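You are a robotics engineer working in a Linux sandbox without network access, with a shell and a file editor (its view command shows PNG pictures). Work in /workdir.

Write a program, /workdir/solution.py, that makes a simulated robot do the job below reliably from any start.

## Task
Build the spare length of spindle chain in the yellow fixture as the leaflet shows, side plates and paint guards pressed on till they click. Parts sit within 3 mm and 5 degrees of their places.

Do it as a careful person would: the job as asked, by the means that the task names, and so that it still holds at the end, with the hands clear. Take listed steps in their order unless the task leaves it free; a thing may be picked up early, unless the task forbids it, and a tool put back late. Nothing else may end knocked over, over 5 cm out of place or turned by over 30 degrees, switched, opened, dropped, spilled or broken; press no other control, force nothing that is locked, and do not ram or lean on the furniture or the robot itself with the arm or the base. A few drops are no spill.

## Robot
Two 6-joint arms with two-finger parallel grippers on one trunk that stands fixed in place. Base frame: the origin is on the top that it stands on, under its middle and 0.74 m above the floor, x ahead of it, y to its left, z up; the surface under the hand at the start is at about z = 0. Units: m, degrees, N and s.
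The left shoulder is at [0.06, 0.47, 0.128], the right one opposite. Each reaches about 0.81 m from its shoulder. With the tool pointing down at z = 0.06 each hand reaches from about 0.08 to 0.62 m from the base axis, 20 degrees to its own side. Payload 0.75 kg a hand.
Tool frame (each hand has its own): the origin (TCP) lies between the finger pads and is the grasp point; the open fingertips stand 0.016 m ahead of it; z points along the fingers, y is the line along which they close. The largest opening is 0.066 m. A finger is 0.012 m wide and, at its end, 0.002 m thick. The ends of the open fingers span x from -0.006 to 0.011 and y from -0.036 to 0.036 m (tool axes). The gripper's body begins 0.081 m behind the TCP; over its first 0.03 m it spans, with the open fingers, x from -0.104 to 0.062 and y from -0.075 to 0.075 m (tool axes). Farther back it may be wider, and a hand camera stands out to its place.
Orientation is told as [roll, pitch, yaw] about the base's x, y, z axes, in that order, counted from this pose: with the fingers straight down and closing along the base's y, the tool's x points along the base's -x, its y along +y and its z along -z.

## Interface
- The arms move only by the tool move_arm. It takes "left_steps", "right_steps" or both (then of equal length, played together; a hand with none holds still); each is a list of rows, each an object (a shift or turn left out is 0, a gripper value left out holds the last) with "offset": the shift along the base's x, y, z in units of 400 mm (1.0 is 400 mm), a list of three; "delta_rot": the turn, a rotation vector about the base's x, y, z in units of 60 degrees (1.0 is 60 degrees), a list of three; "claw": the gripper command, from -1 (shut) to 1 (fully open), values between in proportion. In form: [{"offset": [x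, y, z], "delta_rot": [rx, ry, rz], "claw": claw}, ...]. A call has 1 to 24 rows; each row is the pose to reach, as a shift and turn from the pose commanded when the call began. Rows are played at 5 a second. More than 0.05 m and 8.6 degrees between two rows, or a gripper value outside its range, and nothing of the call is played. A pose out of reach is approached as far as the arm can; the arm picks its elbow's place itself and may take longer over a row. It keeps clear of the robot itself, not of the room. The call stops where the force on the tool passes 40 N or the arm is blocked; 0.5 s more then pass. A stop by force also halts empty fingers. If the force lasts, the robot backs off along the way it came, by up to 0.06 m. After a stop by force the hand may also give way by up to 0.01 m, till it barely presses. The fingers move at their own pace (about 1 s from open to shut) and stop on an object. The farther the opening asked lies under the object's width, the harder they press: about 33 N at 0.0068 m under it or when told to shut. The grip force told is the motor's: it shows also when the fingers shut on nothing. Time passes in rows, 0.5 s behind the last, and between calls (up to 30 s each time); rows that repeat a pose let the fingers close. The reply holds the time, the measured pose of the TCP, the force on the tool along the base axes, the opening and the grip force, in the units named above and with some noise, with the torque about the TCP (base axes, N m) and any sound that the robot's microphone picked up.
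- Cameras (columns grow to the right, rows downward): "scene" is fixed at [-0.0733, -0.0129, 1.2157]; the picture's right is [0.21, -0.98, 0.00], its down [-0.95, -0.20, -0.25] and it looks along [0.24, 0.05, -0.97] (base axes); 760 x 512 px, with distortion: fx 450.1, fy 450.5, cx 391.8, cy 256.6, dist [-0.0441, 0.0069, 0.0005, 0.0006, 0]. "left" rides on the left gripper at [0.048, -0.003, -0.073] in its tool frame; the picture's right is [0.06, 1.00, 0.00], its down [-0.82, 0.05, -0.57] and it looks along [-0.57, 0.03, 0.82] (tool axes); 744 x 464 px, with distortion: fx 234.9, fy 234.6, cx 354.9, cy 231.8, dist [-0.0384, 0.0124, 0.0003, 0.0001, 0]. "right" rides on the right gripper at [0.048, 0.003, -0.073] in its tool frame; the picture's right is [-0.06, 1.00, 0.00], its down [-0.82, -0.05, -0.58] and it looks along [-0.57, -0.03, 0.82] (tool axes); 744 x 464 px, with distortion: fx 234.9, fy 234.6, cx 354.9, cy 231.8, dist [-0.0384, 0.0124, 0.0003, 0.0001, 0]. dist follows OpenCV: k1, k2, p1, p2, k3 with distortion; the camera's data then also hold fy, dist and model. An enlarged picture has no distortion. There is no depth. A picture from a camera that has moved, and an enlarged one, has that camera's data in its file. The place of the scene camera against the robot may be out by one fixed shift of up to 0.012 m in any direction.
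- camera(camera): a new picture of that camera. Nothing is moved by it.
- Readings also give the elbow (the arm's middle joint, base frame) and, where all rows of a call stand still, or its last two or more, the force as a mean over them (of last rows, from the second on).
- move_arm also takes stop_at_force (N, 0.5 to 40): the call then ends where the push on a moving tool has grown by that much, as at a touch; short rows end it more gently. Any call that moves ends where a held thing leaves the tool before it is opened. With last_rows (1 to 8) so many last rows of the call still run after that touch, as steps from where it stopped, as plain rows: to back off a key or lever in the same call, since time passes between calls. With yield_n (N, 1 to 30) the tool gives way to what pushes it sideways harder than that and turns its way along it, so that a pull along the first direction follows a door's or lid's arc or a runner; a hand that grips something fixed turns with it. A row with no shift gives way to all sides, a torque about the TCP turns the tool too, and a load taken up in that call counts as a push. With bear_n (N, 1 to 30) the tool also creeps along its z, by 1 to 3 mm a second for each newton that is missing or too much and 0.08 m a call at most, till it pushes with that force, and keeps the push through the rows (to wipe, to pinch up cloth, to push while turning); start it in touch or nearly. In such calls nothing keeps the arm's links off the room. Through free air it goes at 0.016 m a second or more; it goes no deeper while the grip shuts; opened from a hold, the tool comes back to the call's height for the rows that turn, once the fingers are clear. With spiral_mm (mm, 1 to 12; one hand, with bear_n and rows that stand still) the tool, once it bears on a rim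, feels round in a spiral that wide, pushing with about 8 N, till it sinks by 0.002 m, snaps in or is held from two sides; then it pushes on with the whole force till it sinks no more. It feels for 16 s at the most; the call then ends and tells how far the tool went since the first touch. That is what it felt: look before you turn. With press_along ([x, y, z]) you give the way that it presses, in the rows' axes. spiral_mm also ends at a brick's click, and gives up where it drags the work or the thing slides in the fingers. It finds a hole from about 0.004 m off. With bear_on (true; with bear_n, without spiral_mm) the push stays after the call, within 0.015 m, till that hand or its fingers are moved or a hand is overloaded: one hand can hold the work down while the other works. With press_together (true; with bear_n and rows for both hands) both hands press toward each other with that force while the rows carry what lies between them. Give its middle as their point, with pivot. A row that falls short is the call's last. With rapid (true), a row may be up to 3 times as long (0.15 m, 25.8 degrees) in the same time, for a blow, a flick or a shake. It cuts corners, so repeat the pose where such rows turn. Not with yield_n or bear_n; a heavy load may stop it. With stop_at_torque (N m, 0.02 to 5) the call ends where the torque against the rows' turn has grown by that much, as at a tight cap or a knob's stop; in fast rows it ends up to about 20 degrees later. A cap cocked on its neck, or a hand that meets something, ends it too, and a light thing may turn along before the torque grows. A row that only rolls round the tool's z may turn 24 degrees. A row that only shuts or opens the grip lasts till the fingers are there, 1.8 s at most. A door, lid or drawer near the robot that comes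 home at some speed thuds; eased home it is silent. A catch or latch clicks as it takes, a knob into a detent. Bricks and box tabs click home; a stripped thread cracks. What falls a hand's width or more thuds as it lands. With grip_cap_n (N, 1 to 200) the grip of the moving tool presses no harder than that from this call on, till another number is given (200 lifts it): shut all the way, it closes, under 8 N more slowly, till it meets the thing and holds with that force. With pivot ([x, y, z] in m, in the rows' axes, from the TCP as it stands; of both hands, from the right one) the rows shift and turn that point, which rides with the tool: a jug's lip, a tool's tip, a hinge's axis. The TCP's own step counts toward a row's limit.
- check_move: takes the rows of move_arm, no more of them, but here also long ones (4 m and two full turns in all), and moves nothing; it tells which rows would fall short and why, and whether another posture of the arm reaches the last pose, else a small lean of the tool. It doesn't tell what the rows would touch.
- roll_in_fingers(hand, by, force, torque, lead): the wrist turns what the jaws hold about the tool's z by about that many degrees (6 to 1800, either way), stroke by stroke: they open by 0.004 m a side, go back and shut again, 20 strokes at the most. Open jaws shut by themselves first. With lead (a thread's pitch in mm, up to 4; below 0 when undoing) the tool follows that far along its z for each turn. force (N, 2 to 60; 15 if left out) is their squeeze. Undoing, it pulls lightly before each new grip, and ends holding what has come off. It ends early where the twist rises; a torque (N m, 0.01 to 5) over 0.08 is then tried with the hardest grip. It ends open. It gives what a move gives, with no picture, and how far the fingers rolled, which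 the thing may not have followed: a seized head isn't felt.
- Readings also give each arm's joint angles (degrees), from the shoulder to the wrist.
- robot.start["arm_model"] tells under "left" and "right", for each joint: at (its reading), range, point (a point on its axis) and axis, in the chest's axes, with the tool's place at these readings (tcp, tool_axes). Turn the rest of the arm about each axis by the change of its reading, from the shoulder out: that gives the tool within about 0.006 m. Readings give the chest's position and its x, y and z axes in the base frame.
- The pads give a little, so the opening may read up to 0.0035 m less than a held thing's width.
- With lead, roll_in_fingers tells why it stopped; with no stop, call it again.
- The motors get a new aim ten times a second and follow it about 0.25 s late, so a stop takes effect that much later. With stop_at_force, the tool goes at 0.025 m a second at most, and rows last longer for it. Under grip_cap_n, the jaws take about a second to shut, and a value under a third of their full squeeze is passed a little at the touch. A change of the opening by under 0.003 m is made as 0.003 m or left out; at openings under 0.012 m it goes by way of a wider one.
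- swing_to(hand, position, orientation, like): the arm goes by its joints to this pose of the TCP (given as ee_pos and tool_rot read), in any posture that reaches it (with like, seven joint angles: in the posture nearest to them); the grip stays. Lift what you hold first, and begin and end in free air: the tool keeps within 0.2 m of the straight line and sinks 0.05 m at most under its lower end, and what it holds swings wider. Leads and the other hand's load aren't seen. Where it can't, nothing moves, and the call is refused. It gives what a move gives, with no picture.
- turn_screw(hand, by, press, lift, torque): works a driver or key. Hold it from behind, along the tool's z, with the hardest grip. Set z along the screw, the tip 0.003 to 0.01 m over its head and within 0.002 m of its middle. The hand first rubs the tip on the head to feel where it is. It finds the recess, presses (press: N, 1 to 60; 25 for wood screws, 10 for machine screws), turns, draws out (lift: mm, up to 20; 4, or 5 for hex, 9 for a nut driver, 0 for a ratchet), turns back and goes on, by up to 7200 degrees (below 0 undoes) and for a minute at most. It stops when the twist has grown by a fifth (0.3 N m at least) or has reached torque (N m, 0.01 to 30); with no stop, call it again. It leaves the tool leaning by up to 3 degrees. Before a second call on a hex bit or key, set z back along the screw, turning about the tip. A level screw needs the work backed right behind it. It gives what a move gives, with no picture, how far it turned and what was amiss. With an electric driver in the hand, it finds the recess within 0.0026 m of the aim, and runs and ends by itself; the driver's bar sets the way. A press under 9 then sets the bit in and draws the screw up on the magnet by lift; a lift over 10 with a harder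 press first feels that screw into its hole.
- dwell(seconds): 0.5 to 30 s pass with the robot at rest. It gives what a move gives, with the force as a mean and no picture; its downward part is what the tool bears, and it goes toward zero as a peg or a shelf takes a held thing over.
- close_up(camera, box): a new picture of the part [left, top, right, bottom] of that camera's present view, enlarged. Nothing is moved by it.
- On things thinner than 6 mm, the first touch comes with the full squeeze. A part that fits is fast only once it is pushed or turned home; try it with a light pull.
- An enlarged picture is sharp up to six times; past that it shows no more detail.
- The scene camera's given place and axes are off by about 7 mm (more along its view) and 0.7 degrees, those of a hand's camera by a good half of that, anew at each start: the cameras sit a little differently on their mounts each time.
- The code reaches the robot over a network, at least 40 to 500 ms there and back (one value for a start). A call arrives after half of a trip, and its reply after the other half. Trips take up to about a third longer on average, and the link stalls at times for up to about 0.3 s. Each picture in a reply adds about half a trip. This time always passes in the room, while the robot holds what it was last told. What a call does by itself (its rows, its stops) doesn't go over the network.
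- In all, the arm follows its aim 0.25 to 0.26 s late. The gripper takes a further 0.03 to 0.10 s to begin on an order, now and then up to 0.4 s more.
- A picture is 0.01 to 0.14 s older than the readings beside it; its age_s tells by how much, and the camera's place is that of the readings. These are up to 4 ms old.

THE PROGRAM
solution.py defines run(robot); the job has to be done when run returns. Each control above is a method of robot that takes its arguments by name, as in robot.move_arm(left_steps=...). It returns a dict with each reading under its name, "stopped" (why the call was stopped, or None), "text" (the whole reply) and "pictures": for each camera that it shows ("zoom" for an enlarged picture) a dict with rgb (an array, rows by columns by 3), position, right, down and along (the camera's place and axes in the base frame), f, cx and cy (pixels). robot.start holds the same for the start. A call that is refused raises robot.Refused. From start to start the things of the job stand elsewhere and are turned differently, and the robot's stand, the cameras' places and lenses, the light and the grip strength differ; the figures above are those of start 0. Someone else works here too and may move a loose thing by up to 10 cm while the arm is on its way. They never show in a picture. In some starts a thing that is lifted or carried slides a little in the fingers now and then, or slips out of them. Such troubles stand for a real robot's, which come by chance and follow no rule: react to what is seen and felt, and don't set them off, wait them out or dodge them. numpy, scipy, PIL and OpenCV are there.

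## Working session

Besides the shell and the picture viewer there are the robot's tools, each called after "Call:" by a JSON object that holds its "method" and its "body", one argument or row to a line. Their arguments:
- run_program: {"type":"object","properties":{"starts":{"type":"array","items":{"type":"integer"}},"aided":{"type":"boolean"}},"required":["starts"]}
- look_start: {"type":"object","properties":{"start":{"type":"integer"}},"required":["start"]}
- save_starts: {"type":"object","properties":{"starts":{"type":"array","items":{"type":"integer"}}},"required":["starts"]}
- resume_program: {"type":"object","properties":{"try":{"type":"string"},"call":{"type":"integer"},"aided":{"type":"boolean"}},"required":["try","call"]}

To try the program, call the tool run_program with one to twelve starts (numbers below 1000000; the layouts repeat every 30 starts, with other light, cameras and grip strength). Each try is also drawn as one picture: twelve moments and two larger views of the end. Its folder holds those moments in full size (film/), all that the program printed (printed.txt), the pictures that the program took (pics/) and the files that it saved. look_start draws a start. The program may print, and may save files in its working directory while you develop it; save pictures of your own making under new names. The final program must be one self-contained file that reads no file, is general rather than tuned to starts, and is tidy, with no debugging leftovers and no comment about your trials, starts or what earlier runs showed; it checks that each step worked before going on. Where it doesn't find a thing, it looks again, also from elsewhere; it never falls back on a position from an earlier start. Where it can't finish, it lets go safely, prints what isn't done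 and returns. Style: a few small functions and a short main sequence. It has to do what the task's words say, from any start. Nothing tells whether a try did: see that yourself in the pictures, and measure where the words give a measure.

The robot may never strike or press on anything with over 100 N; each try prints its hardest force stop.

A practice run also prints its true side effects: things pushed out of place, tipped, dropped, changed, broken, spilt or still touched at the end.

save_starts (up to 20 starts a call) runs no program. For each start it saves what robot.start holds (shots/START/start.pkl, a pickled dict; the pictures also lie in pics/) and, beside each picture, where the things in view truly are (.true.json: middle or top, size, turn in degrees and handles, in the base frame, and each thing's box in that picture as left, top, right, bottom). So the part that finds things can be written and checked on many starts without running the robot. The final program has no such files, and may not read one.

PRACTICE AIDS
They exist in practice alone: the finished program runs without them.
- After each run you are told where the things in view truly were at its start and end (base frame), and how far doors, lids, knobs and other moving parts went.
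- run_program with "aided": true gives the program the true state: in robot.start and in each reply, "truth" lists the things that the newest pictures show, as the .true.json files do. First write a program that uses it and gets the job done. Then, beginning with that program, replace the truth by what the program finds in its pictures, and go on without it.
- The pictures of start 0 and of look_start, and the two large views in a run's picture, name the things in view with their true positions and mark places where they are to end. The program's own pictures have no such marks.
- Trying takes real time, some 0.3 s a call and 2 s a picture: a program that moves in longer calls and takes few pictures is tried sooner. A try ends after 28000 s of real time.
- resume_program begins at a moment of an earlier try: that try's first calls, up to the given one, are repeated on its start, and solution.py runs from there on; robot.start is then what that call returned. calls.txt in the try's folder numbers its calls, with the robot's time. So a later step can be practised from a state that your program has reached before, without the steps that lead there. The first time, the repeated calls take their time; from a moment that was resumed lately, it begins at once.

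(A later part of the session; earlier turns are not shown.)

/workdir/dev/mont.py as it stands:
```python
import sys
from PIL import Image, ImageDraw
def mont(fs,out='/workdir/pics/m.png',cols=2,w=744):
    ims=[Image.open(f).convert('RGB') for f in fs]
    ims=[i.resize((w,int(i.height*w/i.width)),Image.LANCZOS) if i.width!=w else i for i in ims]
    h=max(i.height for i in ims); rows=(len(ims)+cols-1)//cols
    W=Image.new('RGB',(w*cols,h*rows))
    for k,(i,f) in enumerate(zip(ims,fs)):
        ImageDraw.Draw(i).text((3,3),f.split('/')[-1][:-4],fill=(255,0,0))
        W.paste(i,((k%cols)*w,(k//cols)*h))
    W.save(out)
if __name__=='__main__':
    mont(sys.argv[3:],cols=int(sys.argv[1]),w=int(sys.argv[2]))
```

```bash
cd /workdir && cat src/h_take.py src/i_set.py src/build.py dev/x6.py dev/hooks.py dev/mock.py dev/ed.py
```

```text
from g_find import *
# ---------------------------------------------------------------- taking a part

HOVER = 0.045


def efforts(cell, hand, thing, poses, tool, gap, rise=HOVER):
    """How awkward and how tight it is to bring the tool down on a thing at each of the poses; infinite where it can't be done.

    Also returns, for each pose, the one that looks alike and is the easiest."""
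    options = np.array(poses)[:, None] @ thing.kind.turns
    tools = options @ tool
    level = (abs(tools[..., 2, 1]) < 0.135) & (tools[..., 2, 2] < 0)
    costs, least, best = np.full(level.shape, np.inf), np.full(len(poses), np.inf), options[:, 0].copy()
    stack = raised(tools[level], np.array([0, 0.012, 0.03, rise])[:, None])
    stretch = norm(stack[..., :3, 3] - HAND * stack[..., :3, 2] - hand.shoulder, axis=-1)
    if (stretch < 0.595).any():
        costs[level] = np.where(stretch < 0.595, strain(joints_for(hand.shoulder, stack)), np.inf).max(0)
        obstacles = cell.obstacles(hand, thing, arms=False)
        for i, k in zip(*np.unravel_index(costs.argsort(None), costs.shape)):
            if costs[i, k] + 0.1 < least[i]:
                q = joints_for(hand.shoulder, raised(tools[i, k], np.array([0, 0.012, 0.03, rise])))
                room = clearance(hand, obstacles, q, gap).min()
                cost = costs[i, k] + 3 * np.exp(-room / (3 * MM)) if room > 0.5 * MM else np.inf
                if cost < least[i]:
                    least[i], best[i] = cost, options[i, k]
    return least, best


def opening(hold):
    return min(hold.width + 14 * MM, OPEN)


class Plan:
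    """Which hand takes a thing with which hold, and the poses of the thing at the start and at the goal."""

    def __init__(self, cost=np.inf, thing=None, hand=None, hold=None, start=None, goal=None):
        self.cost, self.thing, self.hand, self.hold, self.start, self.goal = cost, thing, hand, hold, start, goal


def best_plan(cell, things, goals, holds, onward=0.0):
    """The easiest way to bring one of the things to one of the goals; onward adds a cost for each goal."""
    best = Plan()
    for hold in sorted(holds, key=lambda hold: hold.cost):
        for hand, thing in product(cell.hands, things):
            if hold.cost + np.min(onward) < best.cost:
                (taking,), (start,) = efforts(cell, hand, thing, [thing.pose], hold.tool, opening(hold))
                if hold.cost + taking + np.min(onward) < best.cost:
                    setting, ends = efforts(cell, hand, thing, goals, hold.tool, hold.width + 8 * MM, 0.06)
                    costs = hold.cost + taking + setting + onward
                    if costs.min() < best.cost:
                        best = Plan(costs.min(), thing, hand, hold, start, ends[costs.argmin()])
    return best


def around(kind, T, margin):
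    return np.concatenate([apply(T, kind.points) + d * margin for d in (X, -X, Y, -Y)])


def take(cell, plan):
    """Looks at the thing from above and from close by, grips it and lifts it."""
    hand, thing, kind = plan.hand, plan.thing, plan.thing.kind
    thing.pose = plan.start
    cell.move(hand, raised(thing.pose @ plan.hold, HOVER), plan.opening)
    for height, reach in ((0.012, (12, 6, 3, 1.5)), (0, (4, 2, 1))):
        view = hand.look(around(kind, thing.pose, reach[0] * MM))
        T, score, _ = fit([view], kind.solids, thing.pose, np.array([5 * MM, 5 * MM, 2 * MM, 0.01, 0.01, 0.1]), np.array(reach) * MM,
                          frame=level_frame(kind, thing.pose))
        note('take', kind.name, score, view=view, items=[(kind, T)], step=six(inv(thing.pose) @ T))  #DEV
        if score < 0.3:
            raise Trouble(f'a {kind.name} is not where it was')
        thing.pose = T
        hand.line(raised(T @ plan.hold, height), 0.012)
    note('at grasp', miss=six(inv(T @ plan.hold) @ hand.tool()))  #DEV
    hand.set_gap(0)
    note('gripped', hand.gap * 1000, miss=six(inv(T @ plan.hold) @ hand.tool()))  #DEV
    if not plan.width - 4.5 * MM < hand.gap < plan.width + 2 * MM:
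        raise Trouble(f'the fingers missed a {kind.name}')
    hand.held, hand.in_hand = thing, inv(hand.tool()) @ T
    hand.in_hand[1, 3] -= apply(hand.in_hand, plan.hold[:3, 3])[1]
    hand.line(raised(hand.tool(), HOVER), 0.012)
from h_take import *
# ---------------------------------------------------------------- setting a part in

# The leaflet's steps: the kind, its places along the fixture, the height of its foot and how far it slides down, in mm.
LEAFLET_STEPS = [(PIN_LINK, (0, -70, 70), 12, 6), (ROLLER_LINK, (-35, 35, -105, 105), 15, 43), (SIDE_PLATE, (0, -70, 70), 33, 25),
                 (SILVER_SPINDLE, (-52.5, 52.5), 36, 22), (BLACK_SPINDLE, (-17.5, 17.5, -87.5, 87.5), 36, 22),
                 (GUARD, (-17.5, 17.5, -87.5, 87.5), 153, 16)]
IN_FINGERS = np.array([2 * MM, 1 * MM, 2 * MM, 0.03, 0.06, 0.03])


def built(cell):
    """The solids of the fixture and of all that sits in it, in the fixture's frame."""
    return FIXTURE.solids + [solid.at(thing.seat) for thing in cell.things if thing.seat is not None for solid in thing.kind.solids]


def measure(cell, hand, fixture, seat, reach):
    """Sets the pose of the held part in the fingers and returns the fixture's, both from one picture."""
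    kind, tool, solids = hand.held.kind, hand.tool(), built(cell)
    part = tool @ hand.in_hand
    view = hand.look(np.r_[around(kind, part, 6 * MM), apply(fixture @ seat, np.array([(-50, -32, 0), (50, 32, 0), (-50, 32, 0), (50, -32, 0)]) * MM)])
    part, held, _ = fit([view], kind.solids, part, IN_FINGERS, reach, frame=inv(hand.in_hand))
    seen, score, _ = fit([view], solids, fixture, [2 * MM] * 3 + [0.01] * 3, reach, [(kind.solids, part)], seat)
    note('measure', held, score, view=view, items=[(kind, part), (solids, seen)], part=six(inv(tool) @ part @ inv(hand.in_hand)), fix=six(inv(fixture @ seat) @ seen @ seat), off=six(inv(seen @ seat) @ part))  #DEV
    hand.in_hand = inv(tool) @ part
    return seen
import glob,re,sys
src=''
for f in sorted(glob.glob('/workdir/src/[a-z]_*.py')):
    t=re.sub(r'^from [a-z]_\w+ import \*\n','',open(f).read(),flags=re.M).strip('\n')
    src+=t+'\n\n\n'
src=src.rstrip('\n')+'\n'
if len(sys.argv)>1: src+='\n\n'+open('/workdir/dev/hooks.py').read()+(open(sys.argv[1]).read() if sys.argv[1]!='-' else '')
open('/workdir/solution.py','w').write(src); compile(src,'solution.py','exec'); print(src.count('\n'),'lines')
def extra(hand): return [l for l in hand.reply['text'].split('\n') if not l.startswith(('left_','right_','chest','time','left joints','right joints'))]
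def measure(cell, hand, fixture, seat, reach):
    kind, tool, solids = hand.held.kind, hand.tool(), built(cell)
    part = tool @ hand.in_hand
    near = np.array([(-50, -32, 0), (50, 32, 0), (-50, 32, 0), (50, -32, 0)]) * MM * (0.4 if kind is GUARD else 1)
    view = hand.look(np.r_[around(kind, part, 6 * MM), apply(fixture @ seat, near)])
    part, held, _ = fit([view], kind.solids, part, IN_FINGERS, reach, [(solids, fixture)], inv(hand.in_hand))
    seen, score, _ = fit([view], solids, fixture, [2 * MM] * 3 + [0.01] * 3, reach, [(kind.solids, part)], seat)
    note('measure', held, score, view=view, items=[(kind, part), (solids, seen)], part=six(inv(tool) @ part @ inv(hand.in_hand)), fix=six(inv(fixture @ seat) @ seen @ seat), off=six(inv(seen @ seat) @ part))
    hand.in_hand = inv(tool) @ part
    return seen
def set_in(cell,plan,entry,k):
    hand,kind=plan.hand,plan.thing.kind
    fixture=cell.fixture.pose; seat=inv(fixture)@plan.goal
    def goal(h): return raised(fixture@seat,h)@inv(hand.in_hand)
    def off(): return six(inv(fixture@seat)@hand.tool()@hand.in_hand)
    def height(): return off()[2]*MM
    cell.move(hand,goal(max(entry+.016,.045)))
    fixture=measure(cell,hand,fixture,seat,np.array([6,3,1.5])*MM)
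    for attempt in range(5):
        hand.line(goal(entry+.006),.008)
        fixture=measure(cell,hand,fixture,seat,np.array([3,1.5,1])*MM)
        hand.settle(goal(entry+.0025),hand.in_hand[:3,3],.5*MM); note('above',off=off())
        hand.line(raised(hand.tool(),entry-.007-height()),.003); note('entered',off=off(),F=hand.force())
        if height()>entry-.0035-.001*(kind is PIN_LINK):
            fixture=measure(cell,hand,fixture,seat,np.array([3,1.5,1])*MM)
            hand.bear(5,3,spiral_mm=2.5); note('SPIRAL',off=off(),F=hand.force(),txt=extra(hand))
        if height()<entry-.003 and kind is not PIN_LINK:
            hand.line(raised(hand.tool(),-.003-height()),.006); note('down',off=off(),F=hand.force(),txt=extra(hand))
        fixture=measure(cell,hand,fixture,seat,np.array([3,1.5,1])*MM)
        if height()<(.002 if kind not in (SIDE_PLATE,GUARD) else entry-.006): break
        note('RETRY'); hand.line(raised(hand.tool(),entry+.008-height()),.006)
    else: raise Trouble('not in')
    if kind in (SIDE_PLATE,GUARD) and k%2==0:
        for F in (8,14,20,26,30):
            try: hand.bear(F,8)
            except Trouble as e: note(e)
            note('bear',F,off=off(),F=hand.force(),txt=extra(hand))
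            if 'click' in hand.reply['text']: break
        fixture=measure(cell,hand,fixture,seat,np.array([3,1.5,1])*MM)
    hand.set_gap(plan.width+8*MM); hand.held=None; note('open',off=off(),txt=extra(hand))
    hand.line(raised(hand.tool(),.06 if kind is not SIDE_PLATE else .035),.012)
    def placed():
        nonlocal fixture
        view=hand.look(around(kind,fixture@seat,.03)); solids=built(cell)
        fixture,score,_=fit([view],solids,fixture,[2*MM]*3+[.01]*3,np.array([4,2,1])*MM,[(kind.solids,fixture@seat)],seat)
        T,sc,_=fit([view],kind.solids,fixture@seat,[2*MM]*3+[.05]*3,np.array([4,2,1])*MM,[(solids,fixture)])
        note('placed',score,sc,view=view,items=[(kind,T),(solids,fixture)],off=six(inv(fixture@seat)@T))
    placed()
    if kind is SIDE_PLATE and k%2:
        hand.set_gap(0); tip=fixture@seat@grips((0,0,3),0,0,0,(0,))[0][0]
        hand.line(raised(tip,.005),.008); note('tip',six(inv(tip)@hand.tool()))
        for F in (8,14,20,26,30):
            hand.bear(F,8); note('tipbear',F,six(inv(tip)@hand.tool()),F=hand.force(),txt=extra(hand))
            if 'click' in hand.reply['text']: break
        hand.line(raised(hand.tool(),.035),.012); hand.set_gap(.03); placed()
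    plan.thing.seat=seat; plan.thing.pose=cell.fixture.pose@seat
RESUME={}
def run(robot):
    robot=start(robot); n=int(os.getcwd().split('start')[-1])
    if robot.start['time']>1:
        d,robot.n=RESUME[n]; cell=undump(f'/workdir/runs/{d}/cell{robot.n}.pkl',robot)
        for h in cell.hands: h.note(robot.start)
    else: cell=survey_dev(robot)
    try:
      for kind,us,z,entry in LEAFLET_STEPS:
        for k,u in enumerate(us):
            if any(x.seat is not None and abs(x.seat[0,3]-u*MM)<2*MM for x in cell.all(kind)): continue
            dump(cell,'cell%d.pkl'%robot.n)
            seat=pose((u*MM,0,z*MM)); free=[x for x in cell.all(kind) if x.seat is None]
            p=best_plan(cell,free,cell.fixture.pose@seat); note('PLAN',kind.name,u,p.hand.side,[h[0] is p.hold for h in kind.holds].index(True),p.cost)
            if p.cost==np.inf: continue
            take(cell,p); set_in(cell,p,entry*MM,k)
    except Trouble as e: print(e); note('TROUBLE',e)
# ---- dev hooks
import pickle, time, sys, os, io, traceback
np.set_printoptions(linewidth=200,suppress=True,precision=2)
class Log:
    def __init__(s,robot,n=0):
        s._r=robot; s.start=robot.start; s.n=n; s.Refused=robot.Refused; s.t=robot.start['time']
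        s._add('start',{},robot.start)
    def _add(s,name,kw,r):
        q={k:v for k,v in r.items() if k!='pictures'}; s.t=r.get('time',s.t)
        q['pictures']={c:{a:b for a,b in p.items() if a!='rgb'} for c,p in r.get('pictures',{}).items()}
        with open('log.pkl','ab') as f: pickle.dump((s.n,name,kw,q,time.time()),f)
    def __getattr__(s,name):
        f=getattr(s._r,name)
        def g(**kw):
            s.n+=1
            r=f(**kw); s._add(name,kw,r); return r
        return g
KINDS={k.name:k for k in list(globals().values()) if isinstance(k,Kind)}
class _P(pickle.Pickler):
    def persistent_id(s,o):
        if isinstance(o,Kind): return ('kind',o.name)
        if isinstance(o,Log): return ('robot',)
        if isinstance(o,type) and o.__module__==__name__: return ('class',o.__name__)
    def reducer_override(s,o):
        if type(o).__module__==__name__ and not isinstance(o,type):
            d={k:v for k,v in o.__dict__.items() if k not in ('likeness','log','reply')}
            return object.__new__,(type(o),),d
        return NotImplemented
def dump(obj,path,mode='wb'):
    with open(path,mode) as f: _P(f).dump(obj)
def undump(path,robot=None,many=False):
    class U(pickle.Unpickler):
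        def persistent_load(s,p): return KINDS[p[1]] if p[0]=='kind' else robot if p[0]=='robot' else globals()[p[1]]
    out=[]
    with open(path,'rb') as f:
        while True:
            try: out.append(U(f).load())
            except EOFError: return out if many else out[0]
_look=Hand.look
def look(self,points=None):
    v=_look(self,points); v.n=self.robot.n; v.name='%03d_%s'%(v.n,self.side if points is None else 'zoom'); return v
Hand.look=look
def six(T): return twist(T)/([MM]*3+[DEG]*3)
def fmt(a):
    if isinstance(a,np.ndarray): return '['+' '.join('%.1f'%x for x in a.ravel())+']'
    return '%.2f'%a if isinstance(a,(float,np.floating)) else str(a)
ROBOT=[None]
def note(*a,view=None,items=None,**k):
    r=ROBOT[0]
    with open('notes.txt','a') as f: print(r.n,'%.0fs'%r.t,*map(fmt,a),*[f'{x}={fmt(y)}' for x,y in k.items()],file=f)
    if view is not None:
        im=np.clip(np.exp(view.log)-12,0,255); im=(255*(im/255)**.7).astype(np.uint8); eye=inv(view.camera())
        items=[(getattr(s,'solids',s),T) for s,T in items]
        for n,(solids,T) in enumerate(items):
            for p in outline(view,solids,eye@T,[(s,eye@t) for s,t in items[:n]],7)[1]:
                cv2.circle(im,tuple(np.round(p*16).astype(int)),14,[(255,0,0),(0,0,255),(255,0,255)][n%3],-1,cv2.LINE_AA,4)
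        cv2.imwrite('o%04d.jpg'%view.n,im[...,::-1]); dump((view,[(s if len(s)<12 else None,T) for s,T in items]),'views.pkl','ab')
def start(robot):
    robot=ROBOT[0]=Log(robot); return robot
def survey_dev(robot):
    cell=Cell(robot); views=[]
    for hand in cell.hands[::-1]: cell.rest(hand)
    for hand in cell.hands:
        for k,spot in enumerate(VIEWPOINTS[hand.side][1:]+VIEWPOINTS[hand.side][:hand.side=='left']):
            cell.move(hand,tool_pose(*spot),OPEN)
            if k==0: note('tips',find_fingertips(hand),hand.shift*1000)
            views.append(hand.look())
    register(cell,views); take_stock(cell,views); dump((cell,views),'survey.pkl')
    note('stock',[len(cell.all(k)) for k in LOOSE]); return cell
"""offline mock: python3 dev/mock.py LAYOUT [slip_prob move_prob seed]; layouts from dev/svN.pkl or shots truth"""
import sys,os; sys.path[:0]=['/workdir','/workdir/dev']
from u import *
import solution as M
from solution import *
COL={DARK:(50,54,70),LIGHT:(225,222,215),YELLOW:(190,160,50),GREY:(160,165,180),CHROME:(105,115,112),None:(30,32,34)}
class Mock:
    class Refused(Exception): pass
    def __init__(s,n,things,border,slip=0,move=0,seed=0):
        s.things=things; s.border=border; s.t=0; s.R=np.random.default_rng(seed); s.slip,s.move=slip,move; s.worst=[]
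        st=pickle.load(open(f'/workdir/shots/{n}/start.pkl','rb')); s.st=st; s.T={}; s.aim={}; s.gap={}; s.held={}; s.mount={}; s.sh={}
        for h in ('left','right'):
            s.T[h]=pose(st[h+'_ee_pos'],Rotation.from_euler('xyz',st[h+'_tool_rot'],degrees=True).as_rotvec())@DOWN; s.aim[h]=s.T[h]; s.gap[h]=.066; s.held[h]=None
            s.mount[h]=inv(s.T[h])@camera_pose(st['pictures'][h]); s.sh[h]=np.array([.06,.47 if h=='left' else -.47,.128])
        s.start={**s.reply(),'pictures':{h:s.picture(h) for h in s.T}}
    def reply(s,**k):
        r={'time':s.t,'stopped':None,'text':'','pictures':{},**k}
        for h,T in s.T.items():
            r[h+'_ee_pos']=list(T[:3,3]); r[h+'_tool_rot']=list(Rotation.from_matrix((T@inv(DOWN))[:3,:3]).as_euler('xyz',degrees=True)); r[h+'_finger_gap']=s.gap[h]; r[h+'_ft_force']=[0,0,0]; r[h+'_gripper_force']=0
        return r
    def picture(s,h,box=None):
        p=s.st['pictures'][h]; f,c=p['f'],np.array([p['cx'],p['cy']]); C=s.T[h]@s.mount[h]
        if box is not None: k=744/(box[2]-box[0]); f,c=f*k,(c-box[:2])*k
        im=np.full((464,744,3),(125,150,143),np.uint8); zb=np.full((464,744),np.inf,np.float32); E=inv(C)
        items=[(x,t.pose,None) for t in s.things for x in t.kind.solids]+[(x,s.T[h],COL[None]) for x in finger_solids(s.gap[h])]+[(s.LINE,pose(s.border*Y),None)]
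        for x,T,col in items:
            P=apply(E@T,x.points)
            if P[:,2].max()<.01: continue
            px=P[:,:2]/np.maximum(P[:,2:],.002)*f+c; lo=np.maximum(px.min(0),0).astype(int); hi=np.minimum(px.max(0)+2,(744,464)).astype(int)
            if (hi<=lo).any(): continue
            m=np.zeros((464,744),np.uint8)
            if P[:,2].min()>.002: cv2.fillConvexPoly(m,cv2.convexHull((px*16).clip(-1e6,1e6).astype(np.int32)),1,shift=4)
            else: m[:]=1
            v,u=np.nonzero(m)
            if not len(u): continue
            B=inv(E@T); d=x.met(apply(B,np.c_[(np.c_[u,v]-c)/f,np.ones(len(u))]),B[:3,3]); ok=d<zb[v,u]
            zb[v[ok],u[ok]]=d[ok]; im[v[ok],u[ok]]=col or (COL[x.tone] if x.tone else (200,200,205))
        return dict(rgb=im,position=C[:3,3],right=C[:3,0],down=C[:3,1],along=C[:3,2],f=f,cx=c[0],cy=c[1])
    LINE=block((-50,700),(-5,5),(0,.2),YELLOW)
    def camera(s,camera): s.t+=.2; return dict(time=s.t,pictures={camera:s.picture(camera)})
    def close_up(s,camera,box): s.t+=.2; return dict(time=s.t,pictures={'zoom':s.picture(camera,np.array(box))})
    def dwell(s,seconds): s.t+=seconds; return s.reply()
    def go(s,h,A):
        s.aim[h]=A; q=joints_for(s.sh[h],A); q=q+SAG*loads(q); old=joints_for(s.sh[h],s.T[h]); F=FRICTION*.9
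        s.T[h]=chain(s.sh[h],np.clip(old,q-F,q+F))[-1]
        if s.held[h]:
            t,G=s.held[h]; t.pose=s.T[h]@G; low=s.floor(t)-t.pose[2,3]
            if low>0: s.T[h]=pose(low*Z)@s.T[h]; t.pose=s.T[h]@G
    def seat(s,t):
        F=[x for x in s.things if x.kind is FIXTURE][0].pose; p=apply(inv(F),t.pose[:3,3])
        for step in LEAFLET_STEPS:
            for u in step[1]:
                if step[0] is t.kind and np.hypot(p[0]-u*MM,p[1])<4*MM and t.pose[2,2]>.95: return F@pose((u*MM,0,step[2]*MM))
    def floor(s,t):
        S=s.seat(t); return S[2,3] if S is not None else t.pose[2,3]-apply(t.pose,t.kind.points)[:,2].min()
    def lay(s,t,near):
        ob=Obstacles(ROOM[1:]+[(ROOM[0][0],ROOM[0][1][1:])]+[(x.pose,x.kind.boxes) for x in s.things if x is not t]); r=.02
        while True:
            r+=.001; rest=t.kind.rests[s.R.integers(len(t.kind.rests)) if near[2]>.03 else 0]; T=pose((*(near[:2]+s.R.uniform(-r,r,2)),0),s.R.uniform(-3,3)*Z)@rest; b=balls_of(t.kind,T)
            if (ob.distance(b[:,:3])-b[:,3]).min()>.004 and T[1,3]>s.border: t.pose=T; return
    def swing_to(s,hand,position,orientation): s.t+=1; s.go(hand,pose(position,Rotation.from_euler('xyz',orientation,degrees=True).as_rotvec())@DOWN); return s.reply()
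    def move_arm(s,left_steps=None,right_steps=None,**o):
        h,rows=('left',left_steps) if left_steps else ('right',right_steps); assert 1<=len(rows)<=24; base=last=s.aim[h]; s.t+=.7+.2*len(rows); snd={}
        for row in rows:
            A=pose(turn=np.array(row.get('delta_rot',[0,0,0]))*60*DEG)@base; A[:3,3]=base[:3,3]+np.array(row.get('offset',[0,0,0]))*.4
            d=twist(inv(last)@A); last=A
            if norm(d[:3])>.05 or norm(d[3:])>8.6*DEG: raise s.Refused('row too long')
            if 'bear_n' in o: A=pose(-.01*Z)@A
            s.go(h,A)
            if s.held[h] and norm(d[:3])>.02 and s.R.random()<s.slip:
                t=s.held[h][0]; s.held[h]=None; s.lay(t,t.pose[:3,3]); s.gap[h]=0; print('MOCK drop',t.kind.name); return s.reply(stopped='the held thing left the tool')
            if 'claw' in row:
                g=.033*(row['claw']+1); assert 0<=g<=.066
                if s.held[h] and g>s.gap[h]:
                    t=s.held[h][0]; s.held[h]=None; S=s.seat(t)
                    if S is not None: t.pose=nearest_turn(t.kind,S,t.pose)
                    else: t.pose=pose((s.floor(t)-t.pose[2,3])*Z)@t.pose
                if not s.held[h]:
                    for t in s.things if g<s.gap[h] else []:
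                        b=balls_of(t.kind,inv(s.T[h])@t.pose) if len(t.kind.holds) else np.zeros((0,4))
                        b=b[(abs(b[:,0]-.002)<.004+b[:,3]*.5)&(abs(b[:,2]-.008)<.008+b[:,3]*.5)&(abs(b[:,1])<s.gap[h]/2)]
                        if len(b) and (b[:,1]+b[:,3]).max()-(b[:,1]-b[:,3]).min()>g:
                            w=(b[:,1]+b[:,3]).max()-(b[:,1]-b[:,3]).min(); g=min((x[1] for x in t.kind.holds),key=lambda x:abs(x-w))-.001; s.held[h]=(t,inv(s.T[h])@t.pose); break
                    s.gap[h]=g
        if not s.held[h] and len(rows)>8 and s.t>80 and s.R.random()<s.move:
            c=[t for t in s.things if t.kind in LOOSE and s.seat(t) is None]
            if c: t=min(c,key=lambda t:norm(t.pose[:3,3]-s.T[h][:3,3])); s.lay(t,t.pose[:3,3]*(1,1,0)+np.r_[s.R.uniform(-.06,.06,2),0]); print('MOCK moved',t.kind.name)
        if s.held[h] and s.held[h][0].kind in (SIDE_PLATE,GUARD): snd=dict(text='sound: a click')
        return s.reply(**snd)
def layout(n):
    cell,_=undump(f'/workdir/dev/sv{n}.pkl'); return [Thing(t.kind,t.pose) for t in cell.things],cell.border
if __name__=='__main__':
    n=int(sys.argv[1]); d=f'/tmp/mock_start{n}'; os.system(f'rm -rf {d}; mkdir {d}'); os.chdir(d)
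    m=Mock(n%30,*layout(n%30),*[float(a) for a in sys.argv[2:4]],seed=n); t=time.time(); M.run(m)
    print('mock',n,'seated',sum(m.seat(t) is not None for t in m.things),'sim %.0fs real %.0fs'%(m.t,time.time()-t))
def sub(f,a,b):
    f='/workdir/src/'+f; s=open(f).read(); assert s.count(a)==1,(f,a,s.count(a)); open(f,'w').write(s.replace(a,b))
```

```bash
cd /workdir && ls runs | tail -20; ls runs/016_start12 | head -20; cat dev/u.py dev/t23.py dev/t33.py; grep -n "guard" -A40 runs/016_start12/notes.txt | head -80
```

```text
011_start0
011_start12
011_start13
012_start12
012_start13
013_start102
013_start12
013_start16
013_start42
013_start72
014_start102
014_start12
014_start16
014_start42
014_start72
015_start12
016_start1
016_start12
016_start2
016_start9
calls.txt
cell114.pkl
cell132.pkl
cell156.pkl
cell175.pkl
cell203.pkl
cell236.pkl
cell265.pkl
cell28.pkl
cell285.pkl
cell305.pkl
cell325.pkl
cell348.pkl
cell369.pkl
cell390.pkl
cell420.pkl
cell53.pkl
cell74.pkl
cell95.pkl
film
import sys; sys.path.insert(0,'/workdir/src')
import glob,pickle,json,time
import numpy as np,cv2
from PIL import Image
from tools import load,readlog,hcat
np.set_printoptions(linewidth=220,suppress=True,precision=2)
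class Fake:
    def __init__(s,d):
        s.log=readlog(d); s.start=s.log[0][3]
def rgb(view): return np.clip(np.exp(view.log)-12,0,255).astype(np.uint8)
def overlay(M,view,items,k=1,gain=1.0):
    im=cv2.resize(rgb(view),None,fx=k,fy=k,interpolation=cv2.INTER_CUBIC); eye=np.linalg.inv(view.camera())
    if gain!=1: im=(255*(im/255.)**(1/gain)).astype(np.uint8)
    for n,(solids,T) in enumerate(items):
        cover=[(s,eye@t) for j,(s,t) in enumerate(items) if j!=n]
        for p in M.outline(view,solids,eye@T,cover,spacing=5/k)[1]:
            cv2.circle(im,tuple(np.round(((p+.5)*k-.5)*16).astype(int)),9,[(255,0,0),(255,0,255),(0,0,255)][n%3],-1,cv2.LINE_AA,4)
    return im
def picfiles(d):
    ns=[l[0] for l in readlog(d) if l[1] in ('camera','close_up')]
    fs=sorted(glob.glob(d+'/pics/*.png'),key=lambda f:int(f.split('/')[-1].split('_')[0]))
    fs=fs[len(fs)-len(ns):]
    return dict(zip(ns,fs))
def restore(d,views):
    P=picfiles(d)
    for v in views:
        v.log=np.log(cv2.GaussianBlur(np.array(Image.open(P[v.n]).convert('RGB')).astype(np.float32),(0,0),0.7)+12)
def truth(n):
    out={}
    for f in glob.glob(f'/workdir/shots/{n}/pics/*.true.json'):
        j=json.load(open(f)); j=j if isinstance(j,list) else j.get('things',j)
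        for t in j: out[(t['name'],tuple(t['centre']))]=t
    return list(out.values())
def grid(ims,cols,w=None):
    if w: ims=[cv2.resize(i,(w,int(i.shape[0]*w/i.shape[1])),interpolation=cv2.INTER_AREA) for i in ims]
    h=max(i.shape[0] for i in ims); w=max(i.shape[1] for i in ims); W=np.zeros((h*((len(ims)+cols-1)//cols),w*cols,3),np.uint8)
    for k,i in enumerate(ims): W[k//cols*h:k//cols*h+i.shape[0],k%cols*w:k%cols*w+i.shape[1]]=i
    Image.fromarray(W).save('/workdir/pics/m.png')
def moves(M,d):
    """list of (n, side, aims[rows,6], read_before, read_after, reply, kw)"""
    out=[]; aim={}; read={}
    def rd(r,s): return M.joints_for(sh[s],M.pose(r[s+'_ee_pos'],M.Rotation.from_euler('xyz',r[s+'_tool_rot'],degrees=True).as_rotvec())@M.DOWN)
    sh={'left':np.array([.06,.47,.128]),'right':np.array([.06,-.47,.128])}
    for n,name,kw,r,_ in readlog(d):
        if name=='start':
            for s in sh: read[s]=rd(r,s)
        if name=='swing_to':
            s=kw['hand']; aim[s]=M.pose(kw['position'],M.Rotation.from_euler('xyz',kw['orientation'],degrees=True).as_rotvec())@M.DOWN; read[s]=rd(r,s)
        if name=='move_arm':
            for s in sh:
                if s+'_steps' in kw:
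                    Ts=[]
                    for row in kw[s+'_steps']:
                        T=M.pose(turn=np.array(row.get('delta_rot',[0,0,0]))*60*M.DEG)@aim[s]; T[:3,3]=aim[s][:3,3]+np.array(row.get('offset',[0,0,0]))*.4; Ts.append(T)
                    q=M.joints_for(sh[s],np.array([aim[s]]+Ts)); aim[s]=Ts[-1]; a=rd(r,s); out.append((n,s,q,read[s],a,r,kw)); read[s]=a
    return out
import sys; sys.path[:0]=['/workdir','/workdir/dev']
from u import *
import solution as M
from solution import *
ims=[]
for n in map(int,sys.argv[1:]):
    d=f'/workdir/runs/009_start{n}'; cell,views=undump(d+'/survey.pkl'); restore(d,views); t=time.process_time()
    register(cell,views); t1=time.process_time()
    print(n,'sightings',len(cell.sightings),'fix',twist(cell.fixture.pose)[[0,1,5]]*[1000,1000,57.3],'t %.1f'%(t1-t),end=' ')
    top=take_stock(cell,views); print('stands',['%.2f'%x.quality for k in (RACK,TRAY,LEAFLET) for x in cell.all(k)],'border %.3f'%cell.border,'t %.1f'%(time.process_time()-t1))
    tr=truth(n)
    for kind in (PIN_LINK,ROLLER_LINK,GUARD):
        c=np.array([t['centre'] for t in tr if t['name']==kind.name]).reshape(-1,3)
        print('   ',kind.name[:6],' '.join('%s/%s'%('%.2f'%x.quality if hasattr(x,'quality') else '', '%.0f'%(norm(c-x.middle(),axis=1).min()*1000) if len(c) and kind is not GUARD else '') for x in cell.all(kind)),end=';')
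    rest=[('%.2f'%q+k.name[:2]) for k,T,q in cell.found if all(norm(apply(T,k.middle)[:2]-x.middle()[:2])>.025 for x in cell.things if x.kind in LOOSE)]
    print(' next',sorted(rest)[::-1][:2])
    im=np.clip(top@[[0,0,200],[255,255,255],[255,200,0]]+(1-top.sum(2,keepdims=True))*[0,90,0],0,255).astype(np.uint8)
    for x in cell.things:
        for s in x.kind.solids[:3]:
            p=(apply(x.pose,s.points)[:,:2]-TABLE[0,0,:2])/CELL
            cv2.polylines(im,[cv2.convexHull(np.round(p[:,::-1]).astype(np.int32))],True,(255,0,255) if x.kind is PIN_LINK else (255,0,0))
    ims.append(im[::-1,::-1]); dump((cell,views),f'/workdir/dev/sv{n}.pkl')
grid(ims,4)
import sys; sys.path[:0]=['/workdir','/workdir/dev']
from u import *
import solution as M
from solution import *
for n in (0,1,2,6,7,9,10,12,13,15,16,18):
    cell,_=undump(f'/workdir/dev/sv{n}.pkl'); out=[]; t=time.time()
    for kind,us,z,entry in LEAFLET_STEPS:
        for th in cell.all(kind):
            c=[min([h.cost+efforts(cell,hand,th,[th.pose],h.tool,opening(h))[0][0] for h in H for hand in cell.hands],default=np.inf) for H in (kind.holds,kind.spare)]
            if c[0]>3.5: out.append('%s(%.0f,%.0f) %.1f/%.1f'%(kind.name[:3],*th.middle()[:2]*1000,*c))
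        for th,u in zip(cell.all(kind),us): th.pose=cell.fixture.pose@pose((u*MM,0,z*MM)) if kind is not GUARD else th.pose
    print(n,'%.0fs'%(time.time()-t),'; '.join(out))
285:390 665s PLAN paint guard -17.50 right 7 4.49
286:393 673s take paint guard 0.58 step=[-0.6 2.5 2.2 0.5 0.2 -0.0]
287:395 675s take paint guard 0.38 step=[0.0 0.1 0.9 -0.0 0.7 0.3]
288-396 676s at grasp miss=[-0.0 -0.3 0.9 0.3 -0.4 -0.3]
289-397 677s gripped 19.20 miss=[-0.3 -0.6 2.2 0.4 0.1 -0.2]
290-400 684s measure 0.13 0.59 part=[0.1 -0.9 0.9 0.5 -0.5 0.2] fix=[-2.1 1.6 -1.3 0.2 0.7 -0.7] off=[3.3 -2.5 47.1 0.0 -1.0 0.1]
291-402 686s measure 0.15 0.52 part=[-1.5 -0.2 0.7 0.1 -1.5 -0.8] fix=[0.3 -0.3 -0.3 0.2 0.9 -0.1] off=[1.3 1.1 25.4 -0.7 -2.2 0.0]
292-403 689s   settle miss=[-0.2 0.5 0.4] q=[0.4 0.3 -0.5 -1.3 -0.0 -0.2]
293-404 692s   settle miss=[-0.4 -0.4 -1.0] q=[0.3 0.3 0.6 2.1 0.3 1.9]
294-405 694s   settle miss=[0.2 0.5 1.0] q=[0.2 -3.1 2.7 -0.7 -3.9 0.2]
295-406 696s   settle miss=[-1.0 0.9 -0.3] q=[1.2 2.2 -2.9 -0.1 1.4 -2.4]
296-407 699s   settle miss=[0.5 -0.8 0.6] q=[-0.6 -1.2 1.5 -0.4 0.6 0.3]
297-407 699s above off=[0.1 -0.5 19.1 0.0 -0.1 -0.1]
298-408 701s entered off=[0.3 -0.4 9.1 -0.1 -0.2 -0.2] F=[-0.4 -0.1 0.3]
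299-409 702s down off=[0.4 0.7 2.6 0.8 -0.6 -0.2] F=[-0.6 1.0 6.2] txt=[]
300-410 702s measure 0.16 0.48 part=[-0.3 0.0 0.4 0.0 -1.3 -0.2] fix=[1.1 -0.8 0.3 -0.3 0.1 0.1] off=[-0.0 1.4 2.8 0.9 -2.0 -0.3]
301-411 705s bear 8 off=[0.3 1.6 2.4 1.2 -2.4 -0.3] F=[0.3 0.3 8.7] txt=[]
302-412 708s bear 14 off=[1.1 1.6 1.3 1.6 -3.0 -0.4] F=[-1.1 -2.6 14.5] txt=['heard: snap']
303-413 710s bear 20 off=[1.4 2.2 1.1 2.1 -3.6 -0.4] F=[-1.0 -3.5 20.4] txt=[]
304-414 712s bear 26 off=[1.5 2.9 0.9 3.3 -4.1 -0.2] F=[-1.5 -5.1 26.4] txt=[]
305-415 714s bear 30 off=[2.3 3.5 -1.2 4.1 -4.4 -0.3] F=[-1.2 -5.1 29.7] txt=[]
306-416 714s measure 0.13 0.55 part=[0.7 0.4 1.9 -0.2 1.5 -2.0] fix=[0.8 -0.5 0.6 0.5 -0.0 0.4] off=[3.0 4.0 -2.7 1.7 -2.9 -0.4]
307-417 716s open off=[4.1 -0.8 -45.1 -2.2 -0.2 -0.7] txt=[]
308-420 719s placed 0.62 0.10 off=[0.7 -1.4 2.3 2.8 0.9 -0.0]
309:420 719s PLAN paint guard 17.50 left 0 inf
310:420 719s PLAN paint guard -87.50 left 0 inf
311:420 719s PLAN paint guard 87.50 left 0 inf
```

View /workdir/start0/pics/000_scene.png

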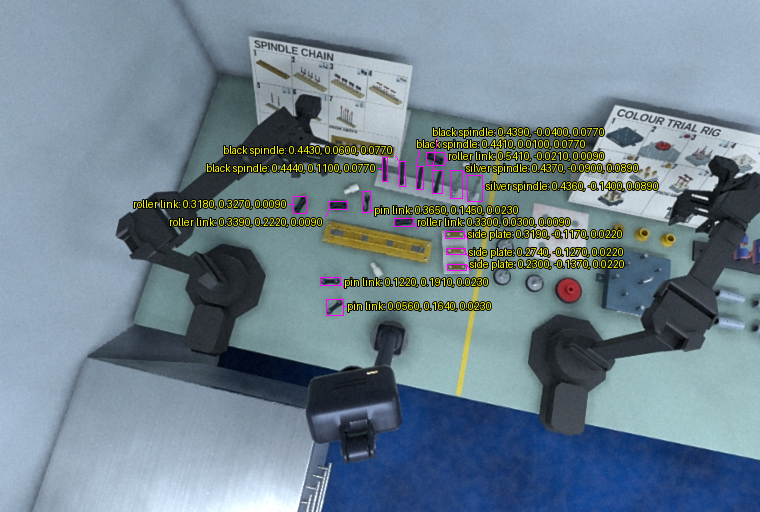

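```bash
cd /workdir && rm -f pics/m.png; python3 dev/mont.py 2 700 runs/016_start12/o0393.jpg runs/016_start12/o0395.jpg runs/016_start12/o0400.jpg runs/016_start12/o0402.jpg runs/016_start12/o0410.jpg runs/016_start12/o0420.jpg; grep -n "PLAN paint guard" -A30 runs/016_start2/notes.txt | cut -c1-200 | head -70
```

```text
297:401 667s PLAN paint guard -17.50 right 4 1.92
298-404 677s take paint guard 0.58 step=[-0.3 -2.3 2.3 -0.5 0.3 0.0]
299-406 679s take paint guard 0.42 step=[0.1 0.0 0.2 -0.1 0.6 0.1]
300-407 681s at grasp miss=[0.8 0.5 -0.2 0.2 -0.0 0.1]
301-408 682s gripped 19.40 miss=[0.2 0.7 -0.0 0.1 -0.2 0.1]
302-411 689s measure 0.11 0.54 part=[0.6 -1.5 1.1 0.4 0.6 0.7] fix=[-3.1 0.9 -1.6 0.4 -0.1 1.1] off=[2.9 -2.2 44.8 -0.1 0.8 -1.9]
303-413 691s measure 0.10 0.70 part=[0.1 -0.1 -0.2 -0.3 0.1 0.5] fix=[1.0 -0.3 -0.1 0.0 0.1 -0.4] off=[-1.5 1.2 21.3 0.6 0.4 -0.0]
304-414 694s   settle miss=[-0.6 0.9 -1.0] q=[0.7 0.1 1.7 -0.5 -3.1 3.2]
305-415 696s   settle miss=[-1.5 0.0 0.6] q=[1.3 -0.2 -2.5 3.6 2.7 -0.6]
306-416 699s   settle miss=[1.7 0.6 0.1] q=[-2.4 0.9 -1.9 0.1 -1.9 -2.8]
307-417 701s   settle miss=[-0.4 -0.4 -0.2] q=[0.7 -0.4 1.3 -0.4 0.4 -1.0]
308-418 704s   settle miss=[-0.2 -0.5 1.9] q=[-0.2 -2.6 -0.8 2.1 1.0 -1.1]
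309-418 704s above off=[-0.2 -0.4 20.5 0.2 0.2 -0.1]
310-419 706s entered off=[2.8 0.5 15.5 0.7 -1.3 -0.1] F=[-0.3 0.5 6.6]
311-420 706s measure 0.17 0.49 part=[-0.7 -0.3 -0.2 0.1 0.7 0.0] fix=[0.7 -0.2 -0.4 0.3 0.2 -1.6] off=[1.8 0.6 16.5 0.4 -0.8 1.4]
312-421 723s SPIRAL off=[2.0 -4.4 16.4 -0.3 -0.7 0.8] F=[-0.7 0.3 5.8] txt=['the right tool went since the first touch: [-0.0001, -0.0047, 0.0]']
313-422 723s measure 0.19 0.49 part=[-0.7 0.1 -0.1 0.4 -0.1 -0.6] fix=[1.4 -0.3 0.5 0.1 0.2 -0.2] off=[0.8 -4.2 16.6 -1.1 -1.0 1.0]
314-422 723s RETRY
315-426 727s measure 0.12 0.65 part=[-0.5 0.3 0.5 -0.7 1.3 0.8] fix=[-1.8 0.2 0.1 -0.4 -0.1 1.4] off=[2.3 0.4 20.8 1.2 1.0 -1.5]
316-427 730s   settle miss=[0.2 0.6 -1.8] q=[0.4 3.5 -0.2 -2.4 0.6 0.8]
317-428 732s   settle miss=[-0.3 -0.0 -0.8] q=[0.4 -0.1 2.1 -0.8 -1.2 3.2]
318-428 732s above off=[-0.4 0.1 17.7 0.1 -0.0 0.0]
319-429 734s entered off=[-0.2 -0.0 9.4 0.1 -0.1 -0.1] F=[-0.9 0.6 1.2]
320-430 736s down off=[0.8 0.7 2.4 0.7 -0.6 -0.0] F=[-0.5 0.6 5.0] txt=[]
321-431 736s measure 0.20 0.56 part=[0.9 -0.1 0.4 0.8 0.8 -1.4] fix=[0.4 -0.4 0.1 0.0 -0.0 -0.3] off=[0.1 0.4 1.3 -1.0 0.2 0.1]
322-432 738s bear 8 off=[0.8 1.0 1.1 -0.7 -0.5 0.3] F=[-1.4 0.2 8.5] txt=[]
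323-433 740s bear 14 off=[2.0 2.7 0.8 0.1 -1.3 0.4] F=[-1.0 -0.1 14.5] txt=[]
324-434 743s bear 20 off=[3.8 4.2 0.1 0.8 -2.4 0.6] F=[-1.8 -1.1 20.2] txt=[]
325-435 745s bear 26 off=[6.6 5.5 -1.2 1.5 -3.2 0.6] F=[-0.3 -3.2 25.8] txt=[]
326-436 747s bear 30 off=[12.4 4.5 -4.9 1.8 -3.9 0.2] F=[0.8 -2.3 28.7] txt=['heard: snap']
327-437 747s measure 0.12 0.24 part=[0.9 0.1 -0.5 -0.7 -0.1 1.3] fix=[-0.6 -0.2 -0.3 0.1 0.1 -0.1] off=[12.3 5.3 -5.3 3.2 -4.1 0.5]
--
330:441 752s PLAN paint guard 17.50 left 6 2.63
331-444 759s take paint guard 0.62 step=[0.6 -0.5 2.2 0.4 0.1 -0.0]
332-446 761s take paint guard 0.48 step=[-0.2 0.0 0.3 0.1 0.2 0.0]
333-447 762s at grasp miss=[0.4 -0.1 0.2 -0.0 -0.1 0.0]
334-448 764s gripped 19.40 miss=[0.9 0.3 1.1 -0.2 0.1 0.0]
335-451 770s measure 0.18 0.49 part=[-0.6 -0.7 1.1 0.5 -0.1 -0.9] fix=[1.2 0.0 -2.3 0.2 0.1 0.4] off=[1.6 -0.1 48.5 -1.2 -0.0 -0.8]
336-453 772s measure 0.12 0.52 part=[-0.8 -0.6 1.5 0.5 -0.2 -1.3] fix=[0.1 -0.3 0.5 -0.2 0.3 0.3] off=[2.0 -0.5 21.2 -1.4 -0.7 -0.5]
337-454 775s   settle miss=[-0.3 -0.2 0.5] q=[-0.5 0.2 -0.2 1.4 0.8 -0.0]
338-454 775s above off=[-0.5 -0.2 19.0 0.0 -0.2 -0.0]
339-455 777s entered off=[0.4 -1.3 18.8 -0.5 -1.2 -0.4] F=[0.2 2.2 7.6]
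340-456 777s measure 0.15 0.36 part=[0.1 -0.2 1.9 0.1 1.9 0.4] fix=[0.5 -0.0 0.2 -0.2 0.1 0.5] off=[1.2 -1.5 17.8 0.1 0.6 -0.9]
341-457 794s SPIRAL off=[4.8 -3.5 17.8 0.2 0.7 -1.6] F=[-0.1 -0.6 5.5] txt=['the left tool went since the first touch: [0.0035, -0.0016, 0.0001]']
342-458 794s measure 0.15 0.42 part=[-0.4 0.5 0.5 -0.4 -0.1 0.2] fix=[0.2 0.3 -0.2 0.3 0.0 0.3] off=[5.1 -3.1 18.4 0.2 0.6 -1.5]
343-458 794s RETRY
344-462 798s measure 0.19 0.48 part=[-1.8 0.0 1.3 -0.1 0.0 0.4] fix=[-0.8 0.2 -0.2 -0.1 0.2 -1.8] off=[2.6 1.2 23.8 0.6 -0.1 1.8]
345-463 801s   settle miss=[1.3 0.6 1.6] q=[1.7 -1.9 -0.8 -1.0 -0.2 1.7]
346-464 803s   settle miss=[0.0 -0.5 1.3] q=[-0.3 -0.9 1.1 3.4 -0.2 -5.6]
347-465 806s   settle miss=[0.8 -0.2 1.7] q=[0.8 -0.7 -0.5 2.8 0.3 3.4]
348-466 808s   settle miss=[-0.7 -0.9 1.7] q=[-1.0 -0.5 -1.4 1.7 0.6 2.0]
349-467 810s   settle miss=[-0.5 -0.8 1.8] q=[-0.8 0.6 -2.4 2.1 2.3 -4.0]
350-467 810s above off=[-0.7 -0.9 20.2 -0.5 -0.3 0.1]
351-468 812s entered off=[-0.2 -1.6 19.9 -1.5 -1.3 -0.2] F=[0.2 0.2 12.6]
352-469 812s measure 0.17 0.40 part=[-0.5 -0.1 1.1 -0.0 0.2 0.6] fix=[0.6 0.1 1.1 -0.0 0.1 1.2] off=[0.2 -1.7 19.1 -0.9 -1.2 -1.5]
353-470 830s SPIRAL off=[2.3 -3.0 19.2 0.4 -0.2 -1.8] F=[0.3 -0.1 4.2] txt=['the left tool went since the first touch: [0.0024, -0.0011, 0.0004]']
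354-471 830s measure 0.17 0.40 part=[0.4 0.1 -0.4 -0.0 0.3 -0.1] fix=[-0.2 -0.3 -0.3 -0.1 0.1 0.3] off=[2.0 -2.6 19.0 0.3 -0.0 -2.1]
355-471 830s RETRY
356-475 833s measure 0.18 0.42 part=[0.3 0.0 -0.3 -0.0 -0.7 0.0] fix=[-0.5 0.6 -1.1 0.6 -0.4 -2.6] off=[0.2 0.3 20.1 -0.2 0.0 2.7]
357-476 836s   settle miss=[0.4 -0.5 1.6] q=[0.3 -0.5 -0.7 2.5 0.2 -1.0]
358-477 838s   settle miss=[0.9 0.9 1.5] q=[1.0 -2.1 1.4 1.2 0.4 4.3]
359-478 841s   settle miss=[-1.3 -1.3 1.5] q=[-1.8 1.2 -3.0 2.0 2.5 -0.1]
360-479 843s   settle miss=[2.0 0.7 1.3] q=[2.7 -3.8 2.1 -0.5 -3.8 -1.5]
```

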